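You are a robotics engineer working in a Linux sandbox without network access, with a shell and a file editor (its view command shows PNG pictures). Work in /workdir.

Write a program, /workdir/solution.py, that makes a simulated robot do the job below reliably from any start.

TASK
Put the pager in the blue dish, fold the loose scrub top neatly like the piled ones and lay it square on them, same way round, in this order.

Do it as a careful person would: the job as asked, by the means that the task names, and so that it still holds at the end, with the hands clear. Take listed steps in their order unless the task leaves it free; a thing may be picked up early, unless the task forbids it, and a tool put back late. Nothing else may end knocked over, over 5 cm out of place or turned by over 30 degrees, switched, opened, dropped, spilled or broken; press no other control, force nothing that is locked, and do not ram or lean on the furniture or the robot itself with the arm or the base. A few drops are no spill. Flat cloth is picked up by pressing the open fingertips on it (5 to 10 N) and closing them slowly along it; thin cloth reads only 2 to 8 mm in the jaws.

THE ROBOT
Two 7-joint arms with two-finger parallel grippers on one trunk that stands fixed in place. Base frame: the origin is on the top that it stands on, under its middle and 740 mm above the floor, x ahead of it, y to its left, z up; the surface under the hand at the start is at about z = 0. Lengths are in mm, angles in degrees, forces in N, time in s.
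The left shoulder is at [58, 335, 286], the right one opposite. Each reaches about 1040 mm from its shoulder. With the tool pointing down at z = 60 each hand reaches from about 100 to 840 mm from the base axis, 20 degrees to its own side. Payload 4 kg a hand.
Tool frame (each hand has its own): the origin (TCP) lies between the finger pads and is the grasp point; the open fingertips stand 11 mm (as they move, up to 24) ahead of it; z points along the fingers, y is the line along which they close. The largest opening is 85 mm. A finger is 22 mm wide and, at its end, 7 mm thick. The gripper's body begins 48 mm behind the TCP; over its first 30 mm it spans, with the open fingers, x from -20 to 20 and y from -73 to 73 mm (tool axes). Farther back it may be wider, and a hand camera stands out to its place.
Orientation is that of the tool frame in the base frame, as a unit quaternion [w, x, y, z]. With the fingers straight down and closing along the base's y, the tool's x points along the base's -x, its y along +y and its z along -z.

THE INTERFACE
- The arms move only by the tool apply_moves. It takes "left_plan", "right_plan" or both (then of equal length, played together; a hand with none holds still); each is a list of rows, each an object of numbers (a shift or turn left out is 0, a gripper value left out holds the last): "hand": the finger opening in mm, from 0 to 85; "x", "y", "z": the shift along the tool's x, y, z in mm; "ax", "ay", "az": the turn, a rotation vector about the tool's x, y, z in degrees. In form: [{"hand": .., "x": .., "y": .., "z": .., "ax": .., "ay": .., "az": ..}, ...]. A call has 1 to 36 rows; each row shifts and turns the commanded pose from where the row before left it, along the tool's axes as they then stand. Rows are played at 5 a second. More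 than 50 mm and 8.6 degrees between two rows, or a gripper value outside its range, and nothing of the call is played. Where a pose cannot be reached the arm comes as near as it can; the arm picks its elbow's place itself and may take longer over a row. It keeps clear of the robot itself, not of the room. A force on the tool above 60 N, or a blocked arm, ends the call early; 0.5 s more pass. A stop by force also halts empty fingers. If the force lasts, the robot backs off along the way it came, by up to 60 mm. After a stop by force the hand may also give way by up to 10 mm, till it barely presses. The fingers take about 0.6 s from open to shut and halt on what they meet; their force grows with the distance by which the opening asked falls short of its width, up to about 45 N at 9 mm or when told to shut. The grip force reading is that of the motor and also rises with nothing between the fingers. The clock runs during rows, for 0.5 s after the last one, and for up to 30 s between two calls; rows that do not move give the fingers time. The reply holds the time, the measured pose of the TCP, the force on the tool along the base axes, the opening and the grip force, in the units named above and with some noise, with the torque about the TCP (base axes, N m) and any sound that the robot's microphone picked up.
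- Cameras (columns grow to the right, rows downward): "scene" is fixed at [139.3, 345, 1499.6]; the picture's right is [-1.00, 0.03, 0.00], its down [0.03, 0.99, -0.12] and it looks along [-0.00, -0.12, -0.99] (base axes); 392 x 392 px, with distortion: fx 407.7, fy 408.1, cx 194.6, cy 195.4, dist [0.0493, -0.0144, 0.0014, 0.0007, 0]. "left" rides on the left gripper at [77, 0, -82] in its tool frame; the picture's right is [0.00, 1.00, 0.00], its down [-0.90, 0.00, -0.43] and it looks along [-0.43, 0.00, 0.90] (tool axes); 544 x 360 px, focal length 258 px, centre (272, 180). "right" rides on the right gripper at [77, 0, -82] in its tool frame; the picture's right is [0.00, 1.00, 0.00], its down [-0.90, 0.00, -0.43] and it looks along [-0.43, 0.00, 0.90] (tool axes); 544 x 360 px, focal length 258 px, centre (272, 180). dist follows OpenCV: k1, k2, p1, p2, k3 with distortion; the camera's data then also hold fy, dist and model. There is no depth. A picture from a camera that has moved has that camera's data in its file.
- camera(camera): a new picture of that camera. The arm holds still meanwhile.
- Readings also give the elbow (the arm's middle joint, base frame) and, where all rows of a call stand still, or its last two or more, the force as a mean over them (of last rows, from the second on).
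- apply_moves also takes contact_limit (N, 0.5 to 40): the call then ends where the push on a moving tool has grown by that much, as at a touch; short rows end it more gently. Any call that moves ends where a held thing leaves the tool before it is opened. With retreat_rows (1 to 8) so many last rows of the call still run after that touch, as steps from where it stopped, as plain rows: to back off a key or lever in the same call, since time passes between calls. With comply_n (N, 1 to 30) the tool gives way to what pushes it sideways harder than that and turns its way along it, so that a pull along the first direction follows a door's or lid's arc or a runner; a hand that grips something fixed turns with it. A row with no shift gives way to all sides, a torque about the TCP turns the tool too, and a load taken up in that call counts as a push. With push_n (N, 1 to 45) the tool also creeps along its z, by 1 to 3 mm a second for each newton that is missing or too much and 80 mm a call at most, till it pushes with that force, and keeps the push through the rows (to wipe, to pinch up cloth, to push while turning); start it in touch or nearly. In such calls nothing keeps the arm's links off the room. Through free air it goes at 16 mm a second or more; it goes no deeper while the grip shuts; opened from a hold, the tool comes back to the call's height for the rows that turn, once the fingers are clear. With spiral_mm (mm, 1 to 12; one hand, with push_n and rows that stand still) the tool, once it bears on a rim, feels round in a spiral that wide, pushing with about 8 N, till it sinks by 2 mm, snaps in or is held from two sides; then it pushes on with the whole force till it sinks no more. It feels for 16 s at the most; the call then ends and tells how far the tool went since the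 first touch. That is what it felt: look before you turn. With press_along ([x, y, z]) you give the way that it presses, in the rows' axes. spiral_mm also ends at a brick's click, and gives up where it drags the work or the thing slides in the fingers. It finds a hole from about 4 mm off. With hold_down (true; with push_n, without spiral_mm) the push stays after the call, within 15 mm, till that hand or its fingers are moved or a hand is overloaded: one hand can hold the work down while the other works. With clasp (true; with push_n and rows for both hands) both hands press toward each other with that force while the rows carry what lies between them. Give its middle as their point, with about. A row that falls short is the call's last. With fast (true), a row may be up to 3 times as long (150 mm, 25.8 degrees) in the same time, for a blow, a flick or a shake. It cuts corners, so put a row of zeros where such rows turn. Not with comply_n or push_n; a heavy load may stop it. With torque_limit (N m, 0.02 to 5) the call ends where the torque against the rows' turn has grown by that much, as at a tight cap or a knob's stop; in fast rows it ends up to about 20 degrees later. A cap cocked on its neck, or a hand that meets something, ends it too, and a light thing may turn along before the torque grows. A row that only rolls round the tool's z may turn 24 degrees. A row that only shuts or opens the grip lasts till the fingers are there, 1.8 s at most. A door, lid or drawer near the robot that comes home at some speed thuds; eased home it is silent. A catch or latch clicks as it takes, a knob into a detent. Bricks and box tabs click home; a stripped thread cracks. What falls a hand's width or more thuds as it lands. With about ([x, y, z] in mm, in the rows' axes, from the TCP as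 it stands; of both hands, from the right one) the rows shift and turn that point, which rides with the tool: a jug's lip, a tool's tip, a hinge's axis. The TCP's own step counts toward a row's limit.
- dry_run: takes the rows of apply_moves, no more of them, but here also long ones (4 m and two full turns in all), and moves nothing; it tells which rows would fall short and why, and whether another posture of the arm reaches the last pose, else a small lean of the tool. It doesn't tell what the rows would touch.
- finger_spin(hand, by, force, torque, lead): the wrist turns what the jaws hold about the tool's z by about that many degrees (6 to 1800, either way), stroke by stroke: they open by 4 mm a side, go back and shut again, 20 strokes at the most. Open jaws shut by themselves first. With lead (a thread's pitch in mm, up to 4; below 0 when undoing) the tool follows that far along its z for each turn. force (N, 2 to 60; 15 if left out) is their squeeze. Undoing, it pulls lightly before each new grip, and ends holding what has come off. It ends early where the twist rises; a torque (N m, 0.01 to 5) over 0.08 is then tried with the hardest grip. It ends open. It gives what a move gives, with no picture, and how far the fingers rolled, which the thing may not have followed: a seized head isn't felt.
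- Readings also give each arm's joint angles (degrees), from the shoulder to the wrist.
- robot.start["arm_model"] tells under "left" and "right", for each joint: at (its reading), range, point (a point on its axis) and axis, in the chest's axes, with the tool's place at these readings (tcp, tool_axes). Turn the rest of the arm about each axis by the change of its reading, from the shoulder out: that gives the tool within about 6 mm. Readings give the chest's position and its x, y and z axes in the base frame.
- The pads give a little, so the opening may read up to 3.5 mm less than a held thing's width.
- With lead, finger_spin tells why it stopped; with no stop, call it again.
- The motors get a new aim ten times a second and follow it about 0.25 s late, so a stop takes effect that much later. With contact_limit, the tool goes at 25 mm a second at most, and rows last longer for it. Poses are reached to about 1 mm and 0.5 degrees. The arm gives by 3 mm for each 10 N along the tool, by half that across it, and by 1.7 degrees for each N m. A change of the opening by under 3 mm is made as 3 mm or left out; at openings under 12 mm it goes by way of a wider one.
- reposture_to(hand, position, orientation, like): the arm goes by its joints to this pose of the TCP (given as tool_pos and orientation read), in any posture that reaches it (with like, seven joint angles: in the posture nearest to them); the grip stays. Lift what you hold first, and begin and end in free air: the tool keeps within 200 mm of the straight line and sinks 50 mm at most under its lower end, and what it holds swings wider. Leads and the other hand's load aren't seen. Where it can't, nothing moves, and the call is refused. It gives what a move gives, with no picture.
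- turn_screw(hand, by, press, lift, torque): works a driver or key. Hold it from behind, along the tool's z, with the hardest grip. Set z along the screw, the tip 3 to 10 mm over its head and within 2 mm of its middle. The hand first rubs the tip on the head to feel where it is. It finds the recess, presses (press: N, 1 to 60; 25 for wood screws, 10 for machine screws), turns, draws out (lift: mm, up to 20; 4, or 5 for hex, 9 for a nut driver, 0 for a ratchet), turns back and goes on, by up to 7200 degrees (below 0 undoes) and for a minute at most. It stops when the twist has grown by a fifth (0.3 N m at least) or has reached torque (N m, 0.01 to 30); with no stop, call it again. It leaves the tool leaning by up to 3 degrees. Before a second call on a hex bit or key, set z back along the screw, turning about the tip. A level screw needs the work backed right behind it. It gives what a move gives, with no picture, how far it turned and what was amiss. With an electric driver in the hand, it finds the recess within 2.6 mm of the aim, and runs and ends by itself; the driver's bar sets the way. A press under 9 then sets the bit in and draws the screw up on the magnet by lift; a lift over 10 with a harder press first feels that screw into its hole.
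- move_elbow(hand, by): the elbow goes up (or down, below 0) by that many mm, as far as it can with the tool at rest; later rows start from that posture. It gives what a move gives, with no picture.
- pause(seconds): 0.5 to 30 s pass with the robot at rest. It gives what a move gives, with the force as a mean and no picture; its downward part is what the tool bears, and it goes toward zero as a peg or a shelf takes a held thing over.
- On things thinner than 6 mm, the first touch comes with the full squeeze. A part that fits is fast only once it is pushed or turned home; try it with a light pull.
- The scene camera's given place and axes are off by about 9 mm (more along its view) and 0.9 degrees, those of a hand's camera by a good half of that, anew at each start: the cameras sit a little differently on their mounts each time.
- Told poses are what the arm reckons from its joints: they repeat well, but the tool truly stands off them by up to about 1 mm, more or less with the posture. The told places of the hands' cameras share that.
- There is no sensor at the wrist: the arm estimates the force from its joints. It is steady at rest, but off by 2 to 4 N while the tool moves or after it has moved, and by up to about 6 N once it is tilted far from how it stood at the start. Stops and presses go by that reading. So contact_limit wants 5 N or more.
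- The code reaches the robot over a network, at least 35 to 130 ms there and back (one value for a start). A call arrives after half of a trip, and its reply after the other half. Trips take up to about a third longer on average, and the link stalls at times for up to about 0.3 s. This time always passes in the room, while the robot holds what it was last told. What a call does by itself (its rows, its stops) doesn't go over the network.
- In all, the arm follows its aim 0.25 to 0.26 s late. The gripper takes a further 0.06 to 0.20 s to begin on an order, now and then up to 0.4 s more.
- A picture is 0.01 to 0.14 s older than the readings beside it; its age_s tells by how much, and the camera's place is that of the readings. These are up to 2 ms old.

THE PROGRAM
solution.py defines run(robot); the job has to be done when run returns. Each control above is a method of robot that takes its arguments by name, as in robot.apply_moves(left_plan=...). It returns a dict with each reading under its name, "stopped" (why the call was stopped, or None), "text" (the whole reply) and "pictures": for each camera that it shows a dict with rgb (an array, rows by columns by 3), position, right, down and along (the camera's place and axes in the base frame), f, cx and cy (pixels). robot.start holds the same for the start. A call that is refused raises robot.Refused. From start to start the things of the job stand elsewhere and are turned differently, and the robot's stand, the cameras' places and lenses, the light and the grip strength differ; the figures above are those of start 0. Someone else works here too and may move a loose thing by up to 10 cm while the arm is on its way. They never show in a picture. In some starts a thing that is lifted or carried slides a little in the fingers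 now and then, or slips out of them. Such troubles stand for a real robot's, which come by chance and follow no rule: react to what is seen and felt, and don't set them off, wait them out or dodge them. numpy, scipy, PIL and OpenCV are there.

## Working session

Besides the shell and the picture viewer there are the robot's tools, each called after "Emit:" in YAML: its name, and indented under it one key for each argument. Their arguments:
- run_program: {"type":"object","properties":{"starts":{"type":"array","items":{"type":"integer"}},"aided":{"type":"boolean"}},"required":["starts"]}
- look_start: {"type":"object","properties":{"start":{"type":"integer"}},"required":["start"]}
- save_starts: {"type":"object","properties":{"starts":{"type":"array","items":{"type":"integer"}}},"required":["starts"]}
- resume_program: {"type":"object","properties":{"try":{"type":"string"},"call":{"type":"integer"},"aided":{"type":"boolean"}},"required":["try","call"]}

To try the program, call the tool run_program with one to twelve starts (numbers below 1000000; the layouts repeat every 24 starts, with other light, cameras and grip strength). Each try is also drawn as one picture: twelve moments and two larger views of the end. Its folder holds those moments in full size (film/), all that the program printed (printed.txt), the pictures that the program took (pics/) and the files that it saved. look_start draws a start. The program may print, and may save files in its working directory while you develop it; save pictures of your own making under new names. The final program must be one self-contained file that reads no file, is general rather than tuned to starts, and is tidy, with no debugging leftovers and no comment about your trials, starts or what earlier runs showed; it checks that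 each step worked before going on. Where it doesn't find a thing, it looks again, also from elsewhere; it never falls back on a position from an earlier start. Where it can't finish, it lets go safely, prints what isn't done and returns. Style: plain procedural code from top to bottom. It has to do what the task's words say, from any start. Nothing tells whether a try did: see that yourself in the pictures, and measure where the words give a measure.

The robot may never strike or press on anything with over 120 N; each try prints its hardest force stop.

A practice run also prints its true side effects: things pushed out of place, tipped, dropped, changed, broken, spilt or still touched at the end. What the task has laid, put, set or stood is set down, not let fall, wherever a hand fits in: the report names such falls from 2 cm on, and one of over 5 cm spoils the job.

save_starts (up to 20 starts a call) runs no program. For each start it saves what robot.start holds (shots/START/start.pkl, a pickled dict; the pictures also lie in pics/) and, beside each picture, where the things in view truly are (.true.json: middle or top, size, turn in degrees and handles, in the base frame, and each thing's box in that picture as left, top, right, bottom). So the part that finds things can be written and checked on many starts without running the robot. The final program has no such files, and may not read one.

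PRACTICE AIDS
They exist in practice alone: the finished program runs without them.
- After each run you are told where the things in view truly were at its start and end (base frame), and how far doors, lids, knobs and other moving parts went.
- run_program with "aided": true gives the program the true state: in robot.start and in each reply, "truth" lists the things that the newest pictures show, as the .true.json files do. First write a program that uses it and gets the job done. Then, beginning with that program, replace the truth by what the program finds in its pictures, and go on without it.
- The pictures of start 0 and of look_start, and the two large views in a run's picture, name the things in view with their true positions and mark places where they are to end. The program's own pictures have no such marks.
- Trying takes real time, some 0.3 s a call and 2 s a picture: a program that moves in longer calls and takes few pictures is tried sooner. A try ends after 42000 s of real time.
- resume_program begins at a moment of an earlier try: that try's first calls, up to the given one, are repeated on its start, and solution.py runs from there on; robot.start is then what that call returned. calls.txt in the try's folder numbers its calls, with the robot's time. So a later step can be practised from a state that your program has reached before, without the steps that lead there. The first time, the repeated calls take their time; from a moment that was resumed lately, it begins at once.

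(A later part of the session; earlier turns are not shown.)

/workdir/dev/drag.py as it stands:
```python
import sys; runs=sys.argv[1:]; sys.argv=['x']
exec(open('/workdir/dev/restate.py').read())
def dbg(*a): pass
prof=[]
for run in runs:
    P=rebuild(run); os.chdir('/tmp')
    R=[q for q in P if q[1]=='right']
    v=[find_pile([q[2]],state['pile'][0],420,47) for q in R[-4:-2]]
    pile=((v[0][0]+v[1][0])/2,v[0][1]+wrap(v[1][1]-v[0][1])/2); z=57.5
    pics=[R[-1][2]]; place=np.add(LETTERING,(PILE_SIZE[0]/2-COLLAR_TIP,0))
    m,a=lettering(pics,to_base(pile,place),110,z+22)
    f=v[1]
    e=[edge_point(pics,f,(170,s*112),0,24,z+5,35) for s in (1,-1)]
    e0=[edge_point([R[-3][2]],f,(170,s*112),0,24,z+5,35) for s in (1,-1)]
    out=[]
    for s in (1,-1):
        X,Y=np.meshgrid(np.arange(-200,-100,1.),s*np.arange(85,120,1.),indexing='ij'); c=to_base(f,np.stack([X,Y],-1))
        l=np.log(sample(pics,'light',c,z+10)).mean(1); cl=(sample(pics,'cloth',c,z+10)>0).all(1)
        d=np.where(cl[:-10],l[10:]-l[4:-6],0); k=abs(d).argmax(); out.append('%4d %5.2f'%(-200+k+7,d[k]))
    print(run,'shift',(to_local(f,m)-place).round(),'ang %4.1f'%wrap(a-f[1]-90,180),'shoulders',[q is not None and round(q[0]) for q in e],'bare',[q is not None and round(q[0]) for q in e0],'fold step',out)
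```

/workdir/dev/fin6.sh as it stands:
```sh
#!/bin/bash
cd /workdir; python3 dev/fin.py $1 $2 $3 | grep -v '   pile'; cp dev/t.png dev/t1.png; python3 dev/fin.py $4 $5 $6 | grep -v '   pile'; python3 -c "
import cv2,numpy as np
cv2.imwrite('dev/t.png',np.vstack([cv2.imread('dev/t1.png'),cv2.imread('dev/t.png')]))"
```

```bash
cd /workdir && sed -n 340,660p src/d_steps.py
```

```text
    """
    body, heading = state["body"], facing(90 * state["side"])
    spots = {hand: (to_base(body, (x, -30)), 280, heading) for hand, x in zip(HANDS, (-60, HEM + 60))}
    hover(spots)

    def find_neck(pictures):
        neck = find_outline(pictures, "cloth", neck_outline(right, left), body, 4)
        return neck and (pictures, neck)

    pictures, neck = seek("left", "the collar", spots["left"], find_neck)
    state["body"] = (neck[0], facing(90))
    dbg('neck', neck[0], round(neck[1] - facing(90), 1)) #DBG
    return pictures, neck, seek("right", "the hem", spots["right"], find_hem)


def table_width(frame, point):
    """How far the table reaches from a point of a frame, straight across the lane."""
    return -in_room(to_base(frame, point))[0] / unit(facing(0) - state["room"][1])[0]


def hem_at_fold(pictures):
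    """The hem's edge where it is to be folded, in the body's frame; its usual place if it touches the pile."""
    usual = np.array([HEM, -min(161, table_width(state["body"], (HEM + 22, 0)) - 34)])
    hem = edge_point(pictures, state["body"], usual, 180, z=3)
    return usual if hem is None and off_pile(to_base(state["body"], usual)) < 33 else hem


def turn_over():
    """Lifts the top by its far fold line and lays it face down toward the robot, that side folded in."""
    _, neck, hem = look_at_top(-150, 130, hem_at_fold)
    spots = to_base(neck, (shoulder_x(150) - 18, -150)), to_base(state["body"], hem + (22, 0))
    dbg('hem', hem, 'spots', spots) #DBG
    heading = facing(90 * state["side"])
    pinch({"left": (spots[0], heading, 0)}, 42)
    pinch({"right": (spots[1], heading, 0)}, 56, -0.5, corners=["right"])
    past_edge = table_width(state["lane"], (0, 450)) < 460
    hang = [(488, 520), (488, 400)] if past_edge else [(560, 540), (470, 450)]
    way = [(to_local(state["lane"], spots[0])[0] - 28, 100), (338, 540), *hang, (288, 300), (70, 110), (0, 33)]
    carry({hand: [(lane(x, y), z, heading) for x, z in way] for hand, y in zip(HANDS, (631, 25))})
    release(facing(180), [(20, 0, 0), (22, 15, 0)])
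    state["body"] = (lane(135, 666), facing(90))


def fold_far_side():
    """Folds the far side in by its sleeve and the hem's corner."""
    pictures, _, (near, far) = look_at_top(-250, 60, lambda shown: find_strip_end(shown, state["body"], (125, 255)))
    body, heading = state["body"], facing(90 * state["side"])
    reach = min(table_width(body, (-120, 0)) - 20, 275)
    sleeve = edge_point(pictures, body, (shoulder_x(reach - 15), 15 - reach), 0, 20, 3)
    fold = edge_point(pictures, body, (-100, 138), 90)
    if sleeve is None or fold is None:
        raise Trouble("the top does not lie flat")
    half, width = np.clip(SHOULDER_WIDTH - fold[1] - 4, 130, 142), HEM_WIDTH - (0 if state["side"] > 0 else 15)
    spots = {"left": np.array([sleeve[0] - 36, -reach]), "right": far + (22, 22)}
    travels = {"left": 2 * (reach - half - 27), "right": max(18, 2 * (near[1] - far[1] - width - 44))}
    dbg('near', near, 'far', far, 'fold', fold, 'sleeve', sleeve, 'reach', reach, 'travels', travels) #DBG
    pinch({hand: (to_base(body, spot), heading, 0) for hand, spot in spots.items()}, height=0, corners=["right"])
    ways = {}
    for hand, spot in spots.items():
        radius = (travels[hand] - 18) / 2
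        arc = [(18 + radius * (1 - c), 29 + 0.9 * radius * s) for c, s in map(unit, range(30, 180, 30))]
        ways[hand] = [(to_base(body, spot + (0, y)), z, heading) for y, z in arc + [(travels[hand], 36)]]
    carry(ways, 25)
    release(facing(180), [(31, 0, 0), (33, 15, 0)])


def look_at_strip():
    """Checks the top as folded lengthwise. Gives the picture of its neck, its hem's corners and its chest's middle."""
    halves = (SHOULDER_WIDTH / 2,) * 2
    pictures, _, corners = look_at_top(-110, 110, lambda pictures: find_strip_end(pictures, state["body"], halves))
    sides = [edge_point(pictures, state["body"], (-150, side * halves[0]), side * 90, 160) for side in (1, -1)]
    dbg('strip', corners, sides, [edge_point(pictures, state["body"], (x, -141), -90, 8) for x in (-40, -70, -100, -130)]) #DBG
    if any(side is None for side in sides) or corners[0][1] - corners[1][1] > HEM_WIDTH + 45:
        raise Trouble("the sides did not stay folded")
    return pictures, corners, (sides[0] + sides[1]) / 2


def bite_corners(left, right, toward):
    """Bites two corners of the strip, given in the body's frame. Gives the frame of that end, x along the strip."""
    spots = dict(zip(HANDS, to_base(state["body"], [left, right])))
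    middle = (spots["left"] + spots["right"]) / 2
    end = (middle, azimuth(to_base(state["body"], toward) - middle))
    heading = end[1] - 90 * state["side"]
    hover({hand: (spot, 200, heading) for hand, spot in spots.items()})
    pinch({hand: (spot, heading, 0) for hand, spot in spots.items()}, 42, 3, end[1], 4, corners=HANDS)
    state["bites"] = {hand: to_local(end, spot) for hand, spot in spots.items()}
    dbg_peek() #DBG
    return end


def carry_end(*legs, leans=((0, 0), (0, 0))):
    """Carries the bitten end along legs of (frame, [(x, z, slope of the cloth), ...]); a slanting end stays so.

    The hands take on their leans, given in the frame, as the cloth comes level.
    """
    carry({hand: [(to_base(frame, (x - inset * unit(slope)[0], 0.99 * y)), 24 + z - inset * unit(slope)[1],
                   frame[1] - 90 * state["side"], (1 - slope / 70) * to_base((0, frame[1]), lean))
                  for frame, way in legs for x, z, slope in way]
           for (hand, (inset, y)), lean in zip(state["bites"].items(), leans)})


def fold_hem_over():
    """Draws the strip toward the pile by its hem, and folds the hem over to the shoulders: face down.

    The fingertips trail as they lay the hem down, or it would curl back.
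    """
    _, (near, far), chest = look_at_strip()
    hem = bite_corners(far + (15, 6), near + (15, -6), chest)
    carry_end((hem, [(27, 80, 130), (57, 200, 110), (-23, 260, 130), (-133, 260, 140), (22, 280, 90), (110, 265, 60)]))
    guess = (to_base(hem, (402 - COLLAR_TIP, 0)), hem[1])
    pictures = [look(hand) for hand in HANDS]
    neck = ((find_outline(pictures, "cloth", neck_outline(-125, 125), guess, 4) or guess)[0], hem[1])
    sides = [edge_point(pictures, neck, (-110, side * SHOULDER_WIDTH / 2), side * 90, 100) for side in (1, -1)]
    chest = to_base(neck, (-110, 0) if any(side is None for side in sides) else (sides[0] + sides[1]) / 2)
    chest = (chest, azimuth(chest - hem[0]))
    dbg('mid-arc', neck[0], sides, 'axis', hem[1], chest[1]) #DBG
    carry_end((chest, [(-105, 190, 45), (-36, 90, 25), (2, 40, 10), (32, 20, 0)]), leans=[(-52, 0), (-34, 14)])
    release(chest[1], [(0, -3, 0), (15, -7, 22), (55, -7, 22), (57, 15, 22)])
    state["packet"] = (to_base(chest, (110 + COLLAR_TIP - PILE_SIZE[0] / 2, 0)), chest[1])


def fold_shoulders_over():
    """Draws the strip beside the pile by its shoulders, and folds them over the hem: face up.

    The hands stay low, or the sleeves would fall open.
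    """
    pictures, corners, _ = look_at_strip()
    shoulders = find_shoulders(pictures, state["body"])
    dbg('shoulders', shoulders) #DBG
    if shoulders is None:
        raise Trouble("could not find the strip's shoulders")
    neck = bite_corners(shoulders[0] + (-25, -9), shoulders[1] + (-25, 9), np.mean(corners, 0))
    guess = (room(-385, 232), state["room"][1] + 192)
    carry_end((neck, [(-15, 50, 150)]),
              (guess, [(-420, 80, 140), (-575, 100, 130), (-450, 130, 100), (-340, 115, 50), (-170, 115, 28)]))
    pictures = [look(hand) for hand in HANDS]
    sides = [edge_point(pictures, guess, (-70, side * HEM_WIDTH / 2), side * 90, 80, 10, 70) for side in (1, -1)]
    end = edge_point(pictures, guess, (0, 0), 0, 220, 6, 70)
    aside = 0 if any(side is None for side in sides) else (sides[0][1] + sides[1][1]) / 2
    hem = to_base(guess, (0 if end is None else end[0], aside))
    hem = (hem, azimuth(hem - to_base(guess, (-575, 0))))
    dbg('mid-arc', sides, end, in_room(hem[0]), hem[1] - state["room"][1]) #DBG
    carry_end((hem, [(-66, 120, 24), (-6, 115, 20), (20, 70, 12), (30, 32, 6), (34, 14, 0)]))
    release(hem[1], [(0, -3, 0), (55, -3, 0), (57, 15, 0)])
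    state["packet"] = (to_base(hem, (85 - PILE_SIZE[0] / 2, 0)), hem[1])


def fold_across():
    if state["side"] > 0:
        fold_hem_over()
    else:
        fold_shoulders_over()


def turn_packet():
    """Slides the folded top round so that both hands reach its collar, clear of the robot's post."""
    if state["side"] > 0:
        (x, y, turn), lag, presses = (-275, 238, 24), 12, (85, -130)
    else:
        (x, y, turn), lag, presses = (-160, 215, 172), 4, (-130, 80)
    start, angle = state["packet"]
    end = room(x, y)

    def in_reach(heading):
        return strain("right", xyz(to_base((end, heading), (145, -105)), 95), -19 * unit(heading)[None])[0] < 900

    while state["side"] > 0 and turn > 2 and not in_reach(state["room"][1] + turn + lag):
        turn -= 1
    dbg('turn', turn) #DBG
    turn = wrap(state["room"][1] + turn - angle)
    frames = [(start + (end - start) * share, angle + turn * share) for share in np.linspace(0, 1, 11)]
    press_and_slide({hand: [(to_base(frame, (press, 0)), frame[1] + 90 * (state["side"] - 1)) for frame in frames]
                     for hand, press in zip(HANDS, presses)}, 17, 4, 60)
    state["packet"] = (end, angle + turn + lag)


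def locate_packet():
    """The folded top's frame (origin between its shoulders), its length from there and its width."""
    guess, side = state["packet"], state["side"]
    packet, length = seek("left", "the folded top", over_packet(), lambda pictures: find_packet(pictures, guess))
    if side < 0:
        untwist("left", aim_now("left"))
    hover({hand: (to_base(packet, (-35, y * side)), 140, packet[1] - 90 * side) for hand, y in zip(HANDS, (150, -55))})
    shoulders = find_shoulders([look(hand) for hand in HANDS], packet)
    dbg('packet', packet, 'length', length, 'near', shoulders) #DBG
    if shoulders is None:
        raise Trouble("could not find the folded top's shoulders")
    return (to_base(packet, shoulders.mean(0)), packet[1]), length, shoulders[0, 1] - shoulders[1, 1]


def carry_packet(frame, way, floor=0):
    """Carries the packet's held end through [(x, z), ...] of a frame."""
    ways = {hand: [] for hand in HANDS}
    for hand, (y, lean) in state["grips"].items():
        for x, z in way:
            xy = to_base(frame, (x, y))
            ways[hand].append((xy, 24 + floor + z, frame[1] - 90, lean * unit(outward(hand, xy))))
    carry(ways, 32)


def lay_on_pile():
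    """Takes the packet by its shoulders and hem and lays it on the pile, fold first.

    A face-down packet turns over on the way. A face-up one goes to a pile that the left
    hand only reaches leaning, and that lean makes it hang a little aside.
    """
    side, floor = state["side"], state["pile height"]
    hover({"left": over_packet(), "right": over_pile(90)})
    views = [locate_pile(turn) for turn in (90, -90)]
    pile = state["pile"] = ((views[0][0] + views[1][0]) / 2, views[0][1] + wrap(views[1][1] - views[0][1]) / 2)
    state["bare pile as seen"] = views[1]
    packet, length, width = locate_packet()
    half, heading, hem = width / 2 - 42, packet[1] - 90 * side, 2 * length - 640
    state["grips"] = {"left": (half, 0 if side > 0 else 42), "right": (-half, 0)}
    opening, creep = 85, 36
    inside = float(np.clip(hem + 35 - opening, 22, 40)) if side > 0 else 30
    dbg('inside', inside) #DBG
    spots = {hand: to_base(packet, (-inside - opening / 2, y * side)) for hand, (y, _) in state["grips"].items()}
    lean = 0 if side > 0 else norm(aim("left", to_base(pile, (70, -half)), floor + 35, pile[1] + 90)[4:])
    pinch({"left": (spots["left"], heading, lean), "right": (spots["right"], heading, 0)},
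          opening, -2, packet[1] + 180, 10, creep, inside + 8 if side > 0 else 0)
    dbg_peek() #DBG

    held, hang = (to_base(packet, (-inside - opening / 2 - creep, 0)), heading + 90), length - inside - opening
    lift = [(-10, 60), (-50, 190), (-110, 310), (-130, 400)] if side > 0 else [(0, 400)]
    carry_packet(held, lift)
    ahead, aside, turn = (5, 0, -1) if side > 0 else (3, -4, 0)
    fold = (to_base(pile, (ahead - length / 2, aside)), pile[1] + 180 + turn)
    between = ((to_base(held, (lift[-1][0], 0)) + fold[0]) / 2, held[1] + wrap(fold[1] - held[1]) / 2)
    carry_packet(between, [(0, 430)])
    landing = fold if side > 0 else (to_base(fold, (5, 27)), fold[1])
    carry_packet(landing, [(30, hang + 70), (30, hang + 25), (20, hang - 10), (-25, hang - 55)], floor)
    carry_packet(fold, [(-120, hang - 130), (70 - hang, 90), (-hang, 25) if side > 0 else (14 - hang, 76)], floor)
    if side > 0:
        release(pile[1], [(44, 2, 12), (88 + inside, -3, 24), (123 + inside, -11, 24)])
    else:
        unpinch(pile[1], opening, floor)
        hover({"left": (room(-200, 400), 300, facing(0))})
        dbg_extra(81) #DBG
        for y in (-half - 10, half + 10):
            stroke = [(to_base(pile, (x, y)), pile[1] + 90) for x in np.linspace(104, 142, 9)]
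            press_and_slide({"right": stroke}, floor + 7, 5, 0)


def look_at_result():
    """How far the lettering on the pile is shifted and turned from its place, and how far the cloth overhangs."""
    pile, z = state["pile"], state["pile height"]
    place = np.add(LETTERING, (PILE_SIZE[0] / 2 - COLLAR_TIP, 0))

    def find(pictures):
        words = lettering(pictures, to_base(pile, place), 110, z + 22)
        return words and (*words, patches(pictures, "cloth", pile[0], 400, z + 12)[0]["border"])

    hover({"left": (room(-200, 400), 300, facing(0)), "right": over_pile()})
    middle, angle, border = seek("right", "the lettering", over_pile(), find)
    pile = state["bare pile as seen"]
    overhang = abs(to_local(pile, border)).max(0) - np.array(PILE_SIZE) / 2
    dbg('lettering', to_local(pile, middle) - place, wrap(angle - pile[1] - 90, 180), 'overhang', overhang) #DBG
    return to_local(pile, middle) - place, wrap(angle - pile[1] - 90, 180), max(overhang)


def draw_back(ahead, turn):
    """Draws the upper layer toward its fold, on each side by as much as the lettering shows it to be ahead."""
    pile, lengths = state["pile"], np.clip([ahead, ahead + 1.3 * (5 - turn)], 8, 55)
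    print("The top's upper layer has slid toward the collar; drawing it back.")
    ways = {hand: [(to_base(pile, (x - 135, y)), pile[1] + 180) for x in np.linspace(length, 0, 9)]
            for hand, y, length in zip(HANDS, (-88, 88), lengths)}
    hover({hand: (way[0][0], 200, way[0][1]) for hand, way in ways.items()})
    press_and_slide(ways, state["pile height"] + 12, 4, 50)


def check_result():
    """Sees to it that the top lies square on the pile, lettering up."""
    shift, turn, overhang = look_at_result()
    if state["side"] > 0 and 19 < shift[0] < 60:
        draw_back(shift[0], turn)
        shift, turn, overhang = look_at_result()
    dbg_extra() #DBG
    if np.any(abs(shift) > (32, 25)) or overhang > 25 or abs(turn) > 11:
        raise Trouble("the top does not lie square on the pile")


def let_go():
    """Lowers what the hands hold till it rests, opens them and lifts them clear."""
    holding = [hand for hand in HANDS if 0.3 < reading(hand, "width") < PAGER_SIZE[1] + 6]
    if holding:
        move({hand: [shifted(aim_now(hand), z=min(0, 26 - aim_now(hand)[2]))] for hand in holding}, contact_limit=8)
    low = [hand for hand in HANDS if aim_now(hand)[2] < 200]
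    if low or holding:
        set_opening(set(low + holding), 62)
        rise(set(low + holding), 100)


STEPS = [("finding the things", survey), ("putting the pager in the dish", put_pager_in_dish),
         ("measuring the pile", measure_pile), ("spreading the top", spread_top),
         ("turning it over", turn_over), ("folding its far side", fold_far_side),
         ("folding it across", fold_across), ("turning the packet", turn_packet),
         ("laying it on the pile", lay_on_pile), ("leaving it square on the pile", check_result)]


def run(robot):
    state.update({"robot": robot, "reply": robot.start, "pictures": {}, "pinches": {},
                  "mount errors": {hand: [] for hand in HANDS}})
    first = dbg_begin(robot) #DBG
    for index, (_, step) in enumerate(STEPS):
        if dbg_step(index, first): continue #DBG
        try:
            step()
        except (Trouble, robot.Refused) as trouble:
            print(f"Stopped: {trouble}. Not done: {', '.join(name for name, _ in STEPS[index:])}.")
            try:
                let_go()
            except (Trouble, robot.Refused) as trouble:
                print(f"Could not clear the hands: {trouble}.")
            return
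    print("The pager is in the dish and the folded top lies on the pile.")
```

```bash
cd /workdir && sed -i 's/abs(shift) > (32, 25)/abs(shift) > (35, 25)/' src/d_steps.py && dev/build.sh && python3 dev/mock.py 2>&1 | tail -3; python3 dev/mock.py B 15 2>&1 | tail -3; dev/build.sh final && awk 'length>120' solution.py; grep -c dbg solution.py; python3 -c "import ast;ast.parse(open('solution.py').read())"; cp solution.py dev/final_v13.py; rm -rf dev/src_v13; cp -r src dev/src_v13; wc -l solution.py
```

```text
1433 solution.py
      ! right [ 700. -398.  320.] strain 0 lean 8 [ 4. -0.] rel 160
      ! right [ 654. -511.  320.] strain 0 lean 3 [-0. -0.] rel 165
The pager is in the dish and the folded top lies on the pile.
1322 solution.py
0
1322 solution.py
```

```bash
cd /workdir && cat dev/build.sh; dev/build.sh; python3 dev/mock.py 2>&1 | tail -3; dev/build.sh final; cmp solution.py dev/final_v13.py && echo same
```

```text
#!/bin/bash
# build.sh [final | RUN STEP]
cd /workdir
if [ "$1" = final ]; then cat src/[a-y]_*.py | grep -v '#DBG' > solution.py
else cat src/[a-z]_*.py > solution.py
  [ -n "$1" ] && sed -i "s/^RESUME = None/RESUME = ('$1', $2)/" solution.py
fi
python3 -m py_compile solution.py && wc -l solution.py; python3 -m pyflakes solution.py 2>/dev/null
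1433 solution.py
== 9 leaving it square on the pile calls 98 t=167/7
lettering [-7.2  2. ] 0.02692 overhang [-9.8 -2.8]
The pager is in the dish and the folded top lies on the pile.
1322 solution.py
same
```

Emit:
run_program:
  starts: [372,373,374,375,376,377]

```text
start 372: the program ran to its end; ended at 253 s after 100 calls; force stops 0; side effects: none; picture: runs/131_start372/film.png
truly, at the start (base frame, mm): pager middle [103.0, -17.0, 10.0], turned 86.0 degrees; dish top [224.0, 629.0, 4.0], turned 100.0 degrees; teal scrub top middle [308.0, 284.0, 7.0], its own corners (two of the hem, then the upper outer ends) [[557.0, 420.0, 2.0], [355.0, -33.0, 2.0], [372.0, -22.0, 5.0], [258.0, 345.0, 9.0]], the middle of its top edge [492.0, 343.0, 6.0], 48% lying open; blue dish middle [224.0, 629.0, 13.0], turned 100.0 degrees
truly, at the end (base frame, mm): pager middle [222.0, 629.0, 14.0], turned -81.0 degrees; dish top [224.0, 629.0, 4.0], turned 100.0 degrees; teal scrub top middle [409.0, -325.0, 70.0], its own corners (two of the hem, then the upper outer ends) [[272.0, -395.0, 64.0], [292.0, -252.0, 67.0], [337.0, -370.0, 80.0], [315.0, -416.0, 71.0]], the middle of its top edge [236.0, -306.0, 61.0], 29% lying open; folded teal scrub top middle [394.0, -320.0, 49.0], turned 90.0 degrees; folded teal scrub top middle [385.0, -316.0, 29.0], turned 91.0 degrees; folded teal scrub top middle [378.0, -319.0, 9.0], turned 88.0 degrees; long red sample tube middle [497.0, -545.0, 59.0], turned 90.0 degrees
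The pager is in the dish and the folded top lies on the pile.

start 373: the program ran to its end; ended at 242 s after 98 calls; force stops 0; side effects: none; picture: runs/131_start373/film.png
truly, at the start (base frame, mm): pager middle [205.0, -91.0, 10.0], turned 65.0 degrees; dish top [360.0, 613.0, 4.0], turned 66.0 degrees; teal scrub top middle [327.0, 241.0, 7.0], its own corners (two of the hem, then the upper outer ends) [[579.0, 374.0, 2.0], [370.0, -76.0, 2.0], [387.0, -66.0, 5.0], [279.0, 303.0, 9.0]], the middle of its top edge [513.0, 298.0, 6.0], 49% lying open; blue dish middle [360.0, 613.0, 13.0], turned 66.0 degrees; folded teal scrub top middle [367.0, -321.0, 49.0], turned 87.0 degrees
truly, at the end (base frame, mm): pager middle [359.0, 610.0, 14.0], turned -114.0 degrees; dish top [361.0, 612.0, 4.0], turned 66.0 degrees; teal scrub top middle [380.0, -321.0, 70.0], its own corners (two of the hem, then the upper outer ends) [[242.0, -393.0, 68.0], [230.0, -240.0, 66.0], [318.0, -368.0, 73.0], [294.0, -427.0, 68.0]], the middle of its top edge [224.0, -299.0, 60.0], 29% lying open; folded teal scrub top middle [367.0, -321.0, 49.0], turned 87.0 degrees; folded teal scrub top middle [357.0, -313.0, 29.0], turned 88.0 degrees; folded teal scrub top middle [351.0, -316.0, 9.0], turned 86.0 degrees
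The pager is in the dish and the folded top lies on the pile.

start 374: the program ran to its end; ended at 246 s after 100 calls; force stops 0; side effects: none; picture: runs/131_start374/film.png
truly, at the start (base frame, mm): pager middle [136.0, -50.0, 10.0], turned 125.0 degrees; dish top [347.0, 670.0, 4.0], turned 58.0 degrees; teal scrub top middle [326.0, 270.0, 7.0], its own corners (two of the hem, then the upper outer ends) [[574.0, 408.0, 2.0], [377.0, -47.0, 2.0], [393.0, -36.0, 5.0], [277.0, 330.0, 9.0]], the middle of its top edge [511.0, 331.0, 6.0], 49% lying open; blue dish middle [347.0, 670.0, 13.0], turned 58.0 degrees; folded teal scrub top middle [337.0, -324.0, 49.0], turned 92.0 degrees; folded teal scrub top middle [328.0, -322.0, 29.0], turned 93.0 degrees; folded teal scrub top middle [322.0, -326.0, 9.0], turned 90.0 degrees
truly, at the end (base frame, mm): pager middle [345.0, 673.0, 14.0], turned -122.0 degrees; dish top [347.0, 671.0, 4.0], turned 58.0 degrees; teal scrub top middle [354.0, -325.0, 71.0], its own corners (two of the hem, then the upper outer ends) [[211.0, -411.0, 67.0], [224.0, -228.0, 70.0], [295.0, -377.0, 77.0], [267.0, -424.0, 69.0]], the middle of its top edge [181.0, -327.0, 61.0], 28% lying open; folded teal scrub top middle [337.0, -324.0, 49.0], turned 92.0 degrees; folded teal scrub top middle [328.0, -322.0, 29.0], turned 93.0 degrees; folded teal scrub top middle [322.0, -326.0, 9.0], turned 90.0 degrees
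The pager is in the dish and the folded top lies on the pile.

start 375: the program ran to its end; ended at 263 s after 112 calls; force stops 0; side effects: none; picture: runs/131_start375/film.png
truly, at the start (base frame, mm): pager middle [455.0, -462.0, 10.0], turned -171.0 degrees; dish top [127.0, 195.0, 4.0], turned 138.0 degrees; teal scrub top middle [319.0, -69.0, 7.0], its own corners (two of the hem, then the upper outer ends) [[405.0, 202.0, 2.0], [573.0, -264.0, 2.0], [578.0, -245.0, 5.0], [242.0, -59.0, 9.0]], the middle of its top edge [412.0, 102.0, 6.0], 49% lying open; folded teal scrub top middle [725.0, -490.0, 49.0], turned 149.0 degrees; folded teal scrub top middle [715.0, -492.0, 29.0], turned 150.0 degrees; folded teal scrub top middle [719.0, -503.0, 9.0], turned 147.0 degrees
truly, at the end (base frame, mm): teal scrub top middle [730.0, -481.0, 73.0], its own corners (two of the hem, then the upper outer ends) [[715.0, -588.0, 77.0], [652.0, -541.0, 71.0], [736.0, -544.0, 92.0], [786.0, -545.0, 70.0]], the middle of its top edge [646.0, -615.0, 61.0], 27% lying open; folded teal scrub top middle [725.0, -491.0, 49.0], turned 149.0 degrees; folded teal scrub top middle [715.0, -492.0, 29.0], turned 150.0 degrees; blue dish middle [127.0, 195.0, 13.0], turned 138.0 degrees; folded teal scrub top middle [719.0, -503.0, 9.0], turned 147.0 degrees
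The pager is in the dish and the folded top lies on the pile.

start 376: the program ran to its end; ended at 293 s after 119 calls; force stops 0; side effects: none; picture: runs/131_start376/film.png
truly, at the start (base frame, mm): pager middle [467.0, -474.0, 10.0], turned 148.0 degrees; dish top [76.0, 154.0, 4.0], turned 146.0 degrees; teal scrub top middle [306.0, -88.0, 7.0], its own corners (two of the hem, then the upper outer ends) [[390.0, 183.0, 2.0], [561.0, -282.0, 2.0], [565.0, -262.0, 5.0], [228.0, -79.0, 9.0]], the middle of its top edge [397.0, 83.0, 6.0], 49% lying open; crusted electrode middle [-56.0, -764.0, 23.0], turned -45.0 degrees
truly, at the end (base frame, mm): pager middle [78.0, 151.0, 14.0], turned -35.0 degrees; dish top [76.0, 155.0, 4.0], turned 146.0 degrees; teal scrub top middle [773.0, -435.0, 73.0], its own corners (two of the hem, then the upper outer ends) [[756.0, -535.0, 81.0], [679.0, -483.0, 76.0], [782.0, -471.0, 67.0], [828.0, -483.0, 68.0]], the middle of its top edge [656.0, -570.0, 61.0], 29% lying open; folded teal scrub top middle [762.0, -450.0, 49.0], turned 144.0 degrees; folded teal scrub top middle [756.0, -456.0, 29.0], turned 145.0 degrees; folded teal scrub top middle [760.0, -467.0, 9.0], turned 143.0 degrees
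The top slipped out of the fingers; taking it anew.
The pager is in the dish and the folded top lies on the pile.

start 377: the program ran to its end; ended at 239 s after 98 calls; force stops 0; side effects: none; picture: runs/131_start377/film.png
truly, at the start (base frame, mm): pager middle [180.0, -106.0, 10.0], turned 93.0 degrees; dish top [389.0, 662.0, 4.0], turned 88.0 degrees; teal scrub top middle [327.0, 241.0, 7.0], its own corners (two of the hem, then the upper outer ends) [[579.0, 374.0, 2.0], [370.0, -76.0, 2.0], [387.0, -66.0, 5.0], [279.0, 303.0, 9.0]], the middle of its top edge [513.0, 298.0, 6.0], 49% lying open; blue dish middle [389.0, 662.0, 13.0], turned 88.0 degrees; folded teal scrub top middle [379.0, -295.0, 49.0], turned 95.0 degrees; folded teal scrub top middle [370.0, -297.0, 29.0], turned 96.0 degrees; folded teal scrub top middle [365.0, -301.0, 9.0], turned 93.0 degrees
truly, at the end (base frame, mm): pager middle [392.0, 664.0, 14.0], turned -92.0 degrees; dish top [390.0, 662.0, 4.0], turned 88.0 degrees; teal scrub top middle [401.0, -299.0, 70.0], its own corners (two of the hem, then the upper outer ends) [[270.0, -384.0, 66.0], [276.0, -233.0, 67.0], [333.0, -347.0, 76.0], [320.0, -397.0, 68.0]], the middle of its top edge [225.0, -299.0, 67.0], 30% lying open; folded teal scrub top middle [379.0, -295.0, 49.0], turned 95.0 degrees; folded teal scrub top middle [370.0, -297.0, 29.0], turned 96.0 degrees; folded teal scrub top middle [365.0, -301.0, 9.0], turned 93.0 degrees
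The pager is in the dish and the folded top lies on the pile.
```

```bash
cd /workdir; dev/fin6.sh 131_start372:394,-320,90 131_start373:367,-321,87 131_start374:337,-324,92 131_start375:725,-491,149 131_start376:762,-450,144 131_start377:379,-295,95
```

```text
131_start372 seen-true [-1.7 -2.4] -0.4
   end  x -182..186 y -150..153 | fold -179 left 152/142 right -145/-139 | L 368 W 303
131_start373 seen-true [ 5.2 -4.3] 1.1
   end  x -185..190 y -157..147 | fold -176 left 136/146 right -154/-140 | L 374 W 305
131_start374 seen-true [-1.6 -5.5] 0.7
   end  x -179..179 y -151..148 | fold -176 left 143/147 right -149/-145 | L 357 W 299
131_start375 seen-true [ 2.6 -4.5] 1.0
   end  x -175..175 y -147..159 | fold -173 left 158/146 right -146/-139 | L 350 W 306
131_start376 seen-true [ 3.3 -7.2] 0.8
   end  x -185..185 y -143..161 | fold -183 left 158/135 right -142/-140 | L 369 W 303
131_start377 seen-true [-0.4 -2.4] 0.5
   end  x -186..176 y -149..153 | fold -185 left 151/143 right -145/-144 | L 362 W 302
```

View /workdir/dev/t.png

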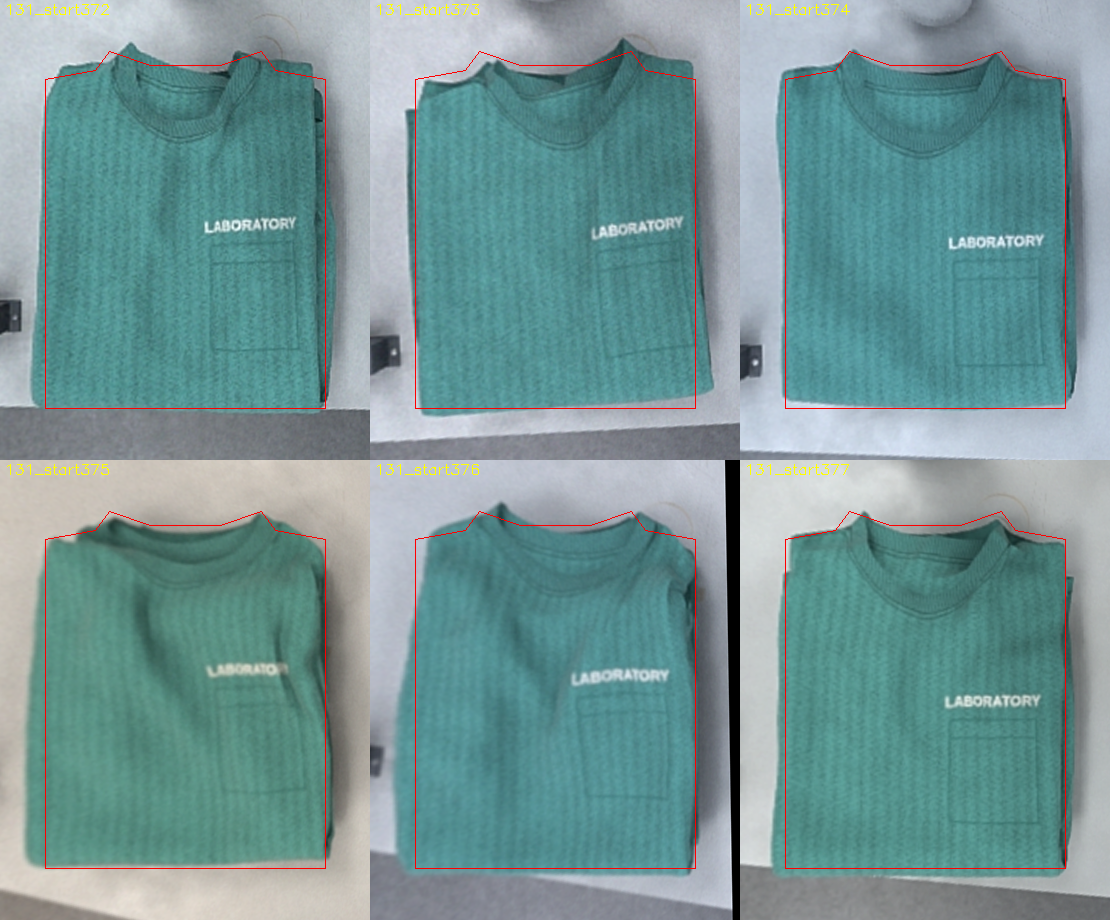

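View /workdir/runs/131_start375/film.png

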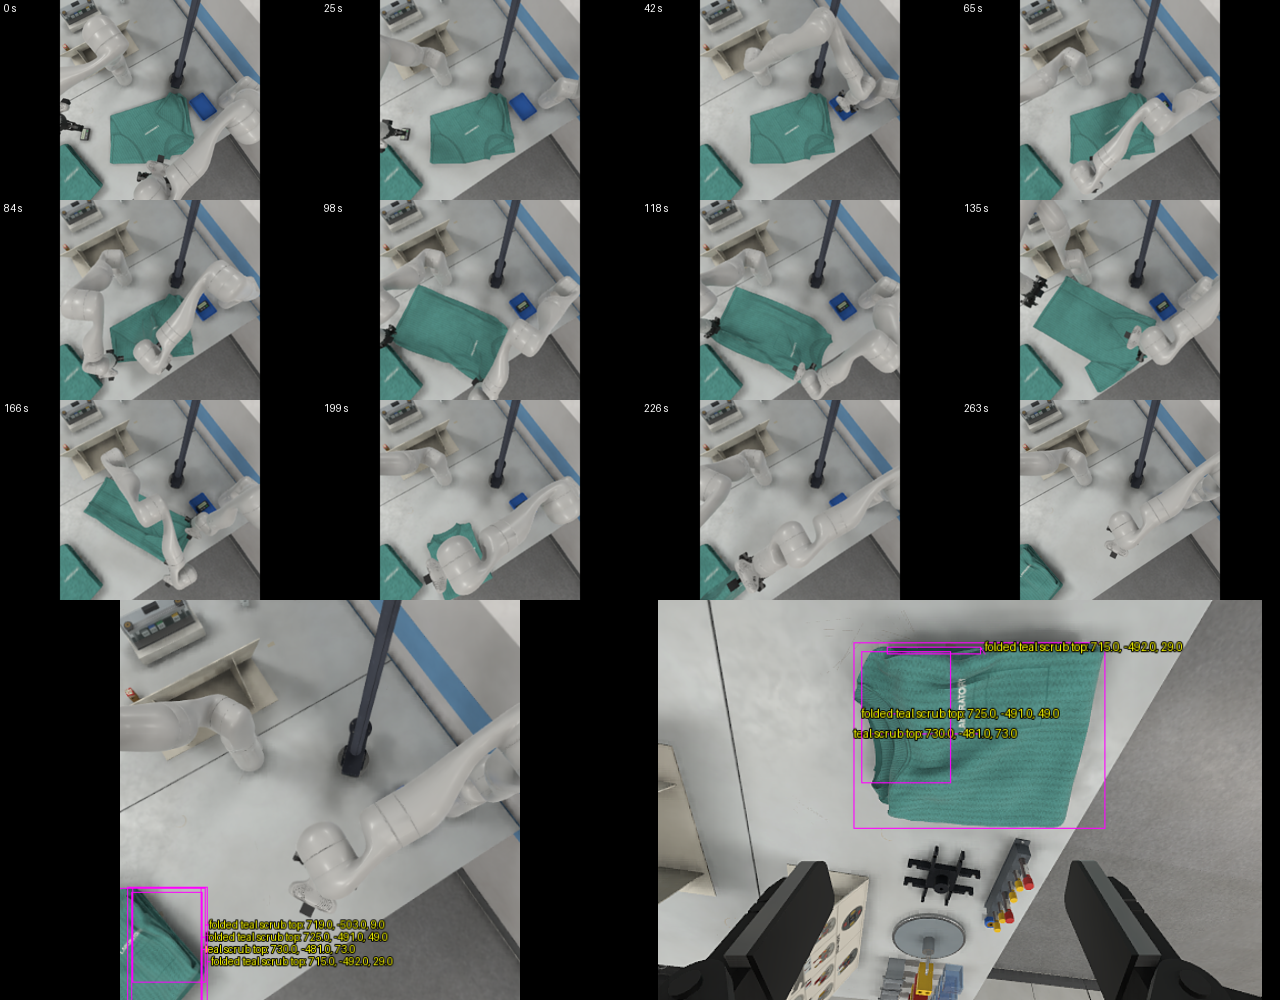

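```bash
cd /workdir && ls runs/131_start375/pics | grep png | tr '\n' ' '; echo; cat dev/sheet.py | head -30; python3 dev/drag.py 131_start372 131_start373 131_start374 131_start377 2>&1 | tail
```

```text
000_left.png 000_right.png 000_scene.png 003_left.png 004_right.png 008_left.png 009_right.png 013_right.png 019_right.png 026_right.png 028_right.png 031_right.png 038_left.png 045_right.png 058_left.png 059_right.png 074_left.png 075_right.png 084_left.png 085_right.png 092_left.png 093_right.png 105_right.png 108_right.png 109_left.png 112_left.png 113_right.png 140_right.png 
"""sheet.py cols RUN:NN .. : looks/peeks by number -> dev/t.png"""
import sys,glob,pickle,cv2,numpy as np
cols=int(sys.argv[1]); ims=[]
for a in sys.argv[2:]:
    run,ns=a.split(':')
    for n in ns.split(','):
        f=glob.glob(f'/workdir/runs/{run}/????{int(n):02d}_*')[0]
        im=cv2.imread(f) if f.endswith('png') else pickle.load(open(f,'rb'))[0]['rgb'][:,:,::-1].copy()
        cv2.putText(im,run[-3:]+' '+f.split('/')[-1],(4,16),0,.5,(0,255,255),1); ims.append(im)
while len(ims)%cols: ims.append(ims[0]*0)
W=np.vstack([np.hstack(ims[i:i+cols]) for i in range(0,len(ims),cols)])
if cols>2: W=cv2.resize(W,None,fx=.8,fy=.8,interpolation=cv2.INTER_AREA)
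cv2.imwrite('/workdir/dev/t.png',W)
131_start372 shift [11. 13.] ang  4.1 shoulders [162, 168] bare [146, 148] fold step ['-167 -0.03', '-124 -0.09']
131_start373 shift [ 7. -5.] ang  7.4 shoulders [148, 168] bare [146, 146] fold step ['-107  0.03', '-120  0.07']
131_start374 shift [-6.  6.] ang  2.0 shoulders [164, 150] bare [146, 146] fold step ['-164 -0.02', '-141 -0.11']
131_start377 shift [-5. 10.] ang  1.2 shoulders [158, 146] bare [146, 146] fold step ['-165 -0.04', '-139 -0.08']
```

Emit:
run_program:
  starts: [378,379,380,381,382,383]

```text
start 378: the program ran to its end; ended at 258 s after 108 calls; force stops 0; side effects: none; picture: runs/132_start378/film.png
truly, at the start (base frame, mm): pager middle [178.0, -82.0, 10.0], turned 89.0 degrees; dish top [269.0, 613.0, 4.0], turned 58.0 degrees; teal scrub top middle [327.0, 241.0, 7.0], its own corners (two of the hem, then the upper outer ends) [[579.0, 374.0, 2.0], [370.0, -76.0, 2.0], [387.0, -66.0, 5.0], [279.0, 303.0, 9.0]], the middle of its top edge [513.0, 298.0, 6.0], 49% lying open; blue dish middle [269.0, 613.0, 13.0], turned 58.0 degrees; folded teal scrub top middle [350.0, -319.0, 49.0], turned 90.0 degrees
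truly, at the end (base frame, mm): pager middle [268.0, 613.0, 14.0], turned -121.0 degrees; dish top [269.0, 613.0, 4.0], turned 58.0 degrees; teal scrub top middle [366.0, -317.0, 70.0], its own corners (two of the hem, then the upper outer ends) [[241.0, -426.0, 74.0], [263.0, -195.0, 71.0], [297.0, -370.0, 77.0], [281.0, -418.0, 77.0]], the middle of its top edge [183.0, -321.0, 60.0], 28% lying open; folded teal scrub top middle [351.0, -320.0, 49.0], turned 89.0 degrees; folded teal scrub top middle [342.0, -315.0, 29.0], turned 91.0 degrees; folded teal scrub top middle [335.0, -318.0, 9.0], turned 88.0 degrees
The top's upper layer has slid toward the collar; drawing it back.
The pager is in the dish and the folded top lies on the pile.

start 379: the program ran to its end; ended at 265 s after 115 calls; force stops 0; side effects: none; picture: runs/132_start379/film.png
truly, at the start (base frame, mm): pager middle [428.0, -456.0, 10.0], turned 155.0 degrees; dish top [46.0, 163.0, 4.0], turned 144.0 degrees; teal scrub top middle [305.0, -89.0, 7.0], its own corners (two of the hem, then the upper outer ends) [[371.0, 188.0, 2.0], [572.0, -265.0, 2.0], [575.0, -246.0, 5.0], [227.0, -84.0, 9.0]], the middle of its top edge [385.0, 88.0, 6.0], 49% lying open; folded teal scrub top middle [751.0, -487.0, 49.0], turned 151.0 degrees; folded teal scrub top middle [740.0, -487.0, 29.0], turned 152.0 degrees; folded teal scrub top middle [744.0, -497.0, 9.0], turned 149.0 degrees
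truly, at the end (base frame, mm): pager middle [43.0, 165.0, 14.0], turned -36.0 degrees; dish top [46.0, 163.0, 4.0], turned 144.0 degrees; teal scrub top middle [750.0, -473.0, 73.0], its own corners (two of the hem, then the upper outer ends) [[742.0, -572.0, 71.0], [666.0, -540.0, 76.0], [761.0, -527.0, 85.0], [808.0, -535.0, 68.0]], the middle of its top edge [658.0, -609.0, 61.0], 28% lying open; folded teal scrub top middle [751.0, -487.0, 49.0], turned 151.0 degrees; folded teal scrub top middle [740.0, -487.0, 29.0], turned 152.0 degrees; folded teal scrub top middle [744.0, -497.0, 9.0], turned 149.0 degrees
The pager is in the dish and the folded top lies on the pile.

start 380: the program ran to its end; ended at 246 s after 100 calls; force stops 0; side effects: none; picture: runs/132_start380/film.png
truly, at the start (base frame, mm): pager middle [114.0, -29.0, 10.0], turned 87.0 degrees; dish top [208.0, 620.0, 4.0], turned 112.0 degrees; teal scrub top middle [287.0, 248.0, 7.0], its own corners (two of the hem, then the upper outer ends) [[528.0, 398.0, 2.0], [353.0, -66.0, 2.0], [368.0, -54.0, 5.0], [234.0, 306.0, 9.0]], the middle of its top edge [468.0, 317.0, 6.0], 49% lying open; blue dish middle [208.0, 620.0, 13.0], turned 112.0 degrees; folded teal scrub top middle [398.0, -302.0, 49.0], turned 90.0 degrees; folded teal scrub top middle [388.0, -298.0, 29.0], turned 91.0 degrees
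truly, at the end (base frame, mm): pager middle [206.0, 618.0, 14.0], turned -68.0 degrees; dish top [208.0, 620.0, 4.0], turned 112.0 degrees; teal scrub top middle [404.0, -304.0, 70.0], its own corners (two of the hem, then the upper outer ends) [[283.0, -422.0, 70.0], [260.0, -247.0, 69.0], [353.0, -350.0, 78.0], [319.0, -409.0, 74.0]], the middle of its top edge [238.0, -296.0, 61.0], 29% lying open; folded teal scrub top middle [398.0, -302.0, 49.0], turned 90.0 degrees; folded teal scrub top middle [388.0, -298.0, 29.0], turned 91.0 degrees; folded teal scrub top middle [381.0, -301.0, 9.0], turned 89.0 degrees
The pager is in the dish and the folded top lies on the pile.

start 381: the program ran to its end; ended at 254 s after 97 calls; force stops 0; side effects: none; picture: runs/132_start381/film.png
truly, at the start (base frame, mm): pager middle [174.0, -117.0, 10.0], turned 79.0 degrees; dish top [434.0, 658.0, 4.0], turned 53.0 degrees; teal scrub top middle [331.0, 283.0, 7.0], its own corners (two of the hem, then the upper outer ends) [[587.0, 407.0, 2.0], [363.0, -36.0, 2.0], [380.0, -25.0, 5.0], [285.0, 347.0, 9.0]], the middle of its top edge [519.0, 333.0, 6.0], 49% lying open; blue dish middle [434.0, 658.0, 13.0], turned 53.0 degrees; folded teal scrub top middle [367.0, -296.0, 49.0], turned 97.0 degrees; folded teal scrub top middle [358.0, -297.0, 29.0], turned 98.0 degrees
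truly, at the end (base frame, mm): pager middle [433.0, 660.0, 14.0], turned -127.0 degrees; dish top [435.0, 658.0, 4.0], turned 53.0 degrees; teal scrub top middle [382.0, -292.0, 71.0], its own corners (two of the hem, then the upper outer ends) [[253.0, -379.0, 64.0], [234.0, -237.0, 67.0], [344.0, -349.0, 73.0], [354.0, -383.0, 69.0]], the middle of its top edge [210.0, -317.0, 61.0], 28% lying open; folded teal scrub top middle [367.0, -296.0, 49.0], turned 97.0 degrees; folded teal scrub top middle [358.0, -297.0, 29.0], turned 98.0 degrees; folded teal scrub top middle [353.0, -304.0, 9.0], turned 95.0 degrees
The pager is in the dish and the folded top lies on the pile.

start 382: the program ran to its end; ended at 250 s after 98 calls; force stops 0; side effects: none; picture: runs/132_start382/film.png
truly, at the start (base frame, mm): pager middle [78.0, -157.0, 10.0], turned -135.0 degrees; dish top [421.0, 606.0, 4.0], turned 59.0 degrees; teal scrub top middle [327.0, 241.0, 7.0], its own corners (two of the hem, then the upper outer ends) [[579.0, 374.0, 2.0], [370.0, -76.0, 2.0], [387.0, -66.0, 5.0], [279.0, 303.0, 9.0]], the middle of its top edge [513.0, 298.0, 6.0], 49% lying open; blue dish middle [421.0, 606.0, 13.0], turned 59.0 degrees; folded teal scrub top middle [400.0, -301.0, 49.0], turned 90.0 degrees; folded teal scrub top middle [391.0, -297.0, 29.0], turned 91.0 degrees
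truly, at the end (base frame, mm): pager middle [420.0, 605.0, 14.0], turned 59.0 degrees; dish top [422.0, 606.0, 4.0], turned 59.0 degrees; teal scrub top middle [411.0, -300.0, 71.0], its own corners (two of the hem, then the upper outer ends) [[292.0, -398.0, 73.0], [301.0, -174.0, 72.0], [378.0, -323.0, 72.0], [326.0, -390.0, 77.0]], the middle of its top edge [250.0, -296.0, 60.0], 28% lying open; folded teal scrub top middle [400.0, -301.0, 49.0], turned 90.0 degrees; folded teal scrub top middle [391.0, -297.0, 29.0], turned 91.0 degrees; folded teal scrub top middle [384.0, -300.0, 9.0], turned 88.0 degrees
The pager is in the dish and the folded top lies on the pile.

start 383: the program ran to its end; ended at 246 s after 101 calls; force stops 0; side effects: none; picture: runs/132_start383/film.png
truly, at the start (base frame, mm): pager middle [174.0, -60.0, 10.0], turned 106.0 degrees; dish top [284.0, 668.0, 4.0], turned 72.0 degrees; teal scrub top middle [327.0, 241.0, 7.0], its own corners (two of the hem, then the upper outer ends) [[579.0, 374.0, 2.0], [370.0, -76.0, 2.0], [387.0, -66.0, 5.0], [279.0, 303.0, 9.0]], the middle of its top edge [513.0, 298.0, 6.0], 49% lying open; blue dish middle [284.0, 668.0, 13.0], turned 72.0 degrees
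truly, at the end (base frame, mm): pager middle [283.0, 670.0, 14.0], turned -108.0 degrees; dish top [284.0, 668.0, 4.0], turned 72.0 degrees; teal scrub top middle [410.0, -306.0, 70.0], its own corners (two of the hem, then the upper outer ends) [[267.0, -367.0, 70.0], [265.0, -236.0, 74.0], [356.0, -356.0, 75.0], [325.0, -407.0, 68.0]], the middle of its top edge [246.0, -289.0, 61.0], 28% lying open; folded teal scrub top middle [393.0, -304.0, 49.0], turned 88.0 degrees; folded teal scrub top middle [383.0, -298.0, 29.0], turned 89.0 degrees; folded teal scrub top middle [377.0, -300.0, 9.0], turned 87.0 degrees
The pager is in the dish and the folded top lies on the pile.
```

```bash
cd /workdir; dev/fin6.sh 132_start378:351,-320,89 132_start379:751,-487,151 132_start380:398,-302,90 132_start381:367,-296,97 132_start382:400,-301,90 132_start383:393,-304,88
```

```text
132_start378 seen-true [3.5 1.2] 1.1
   end  x -183..186 y -151..140 | fold -181 left 129/137 right -149/-143 | L 369 W 291
132_start379 seen-true [ 0.9 -7.6] 0.3
   end  x -178..180 y -159..152 | fold -177 left 148/136 right -157/-142 | L 358 W 312
132_start380 seen-true [-0.5 -4.4] 0.7
   end  x -181..186 y -160..143 | fold -173 left 133/143 right -156/-135 | L 367 W 303
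132_start381 seen-true [-1.  -4.9] 0.3
   end  x -174..180 y -156..141 | fold -170 left 140/137 right -154/-140 | L 354 W 297
132_start382 seen-true [ 3.3 -4.6] 0.5
   end  x -172..179 y -156..147 | fold -171 left 146/135 right -152/-143 | L 351 W 303
132_start383 seen-true [-2.4 -4.5] 1.2
   end  x -182..172 y -150..147 | fold -180 left 142/146 right -149/-138 | L 353 W 298
```

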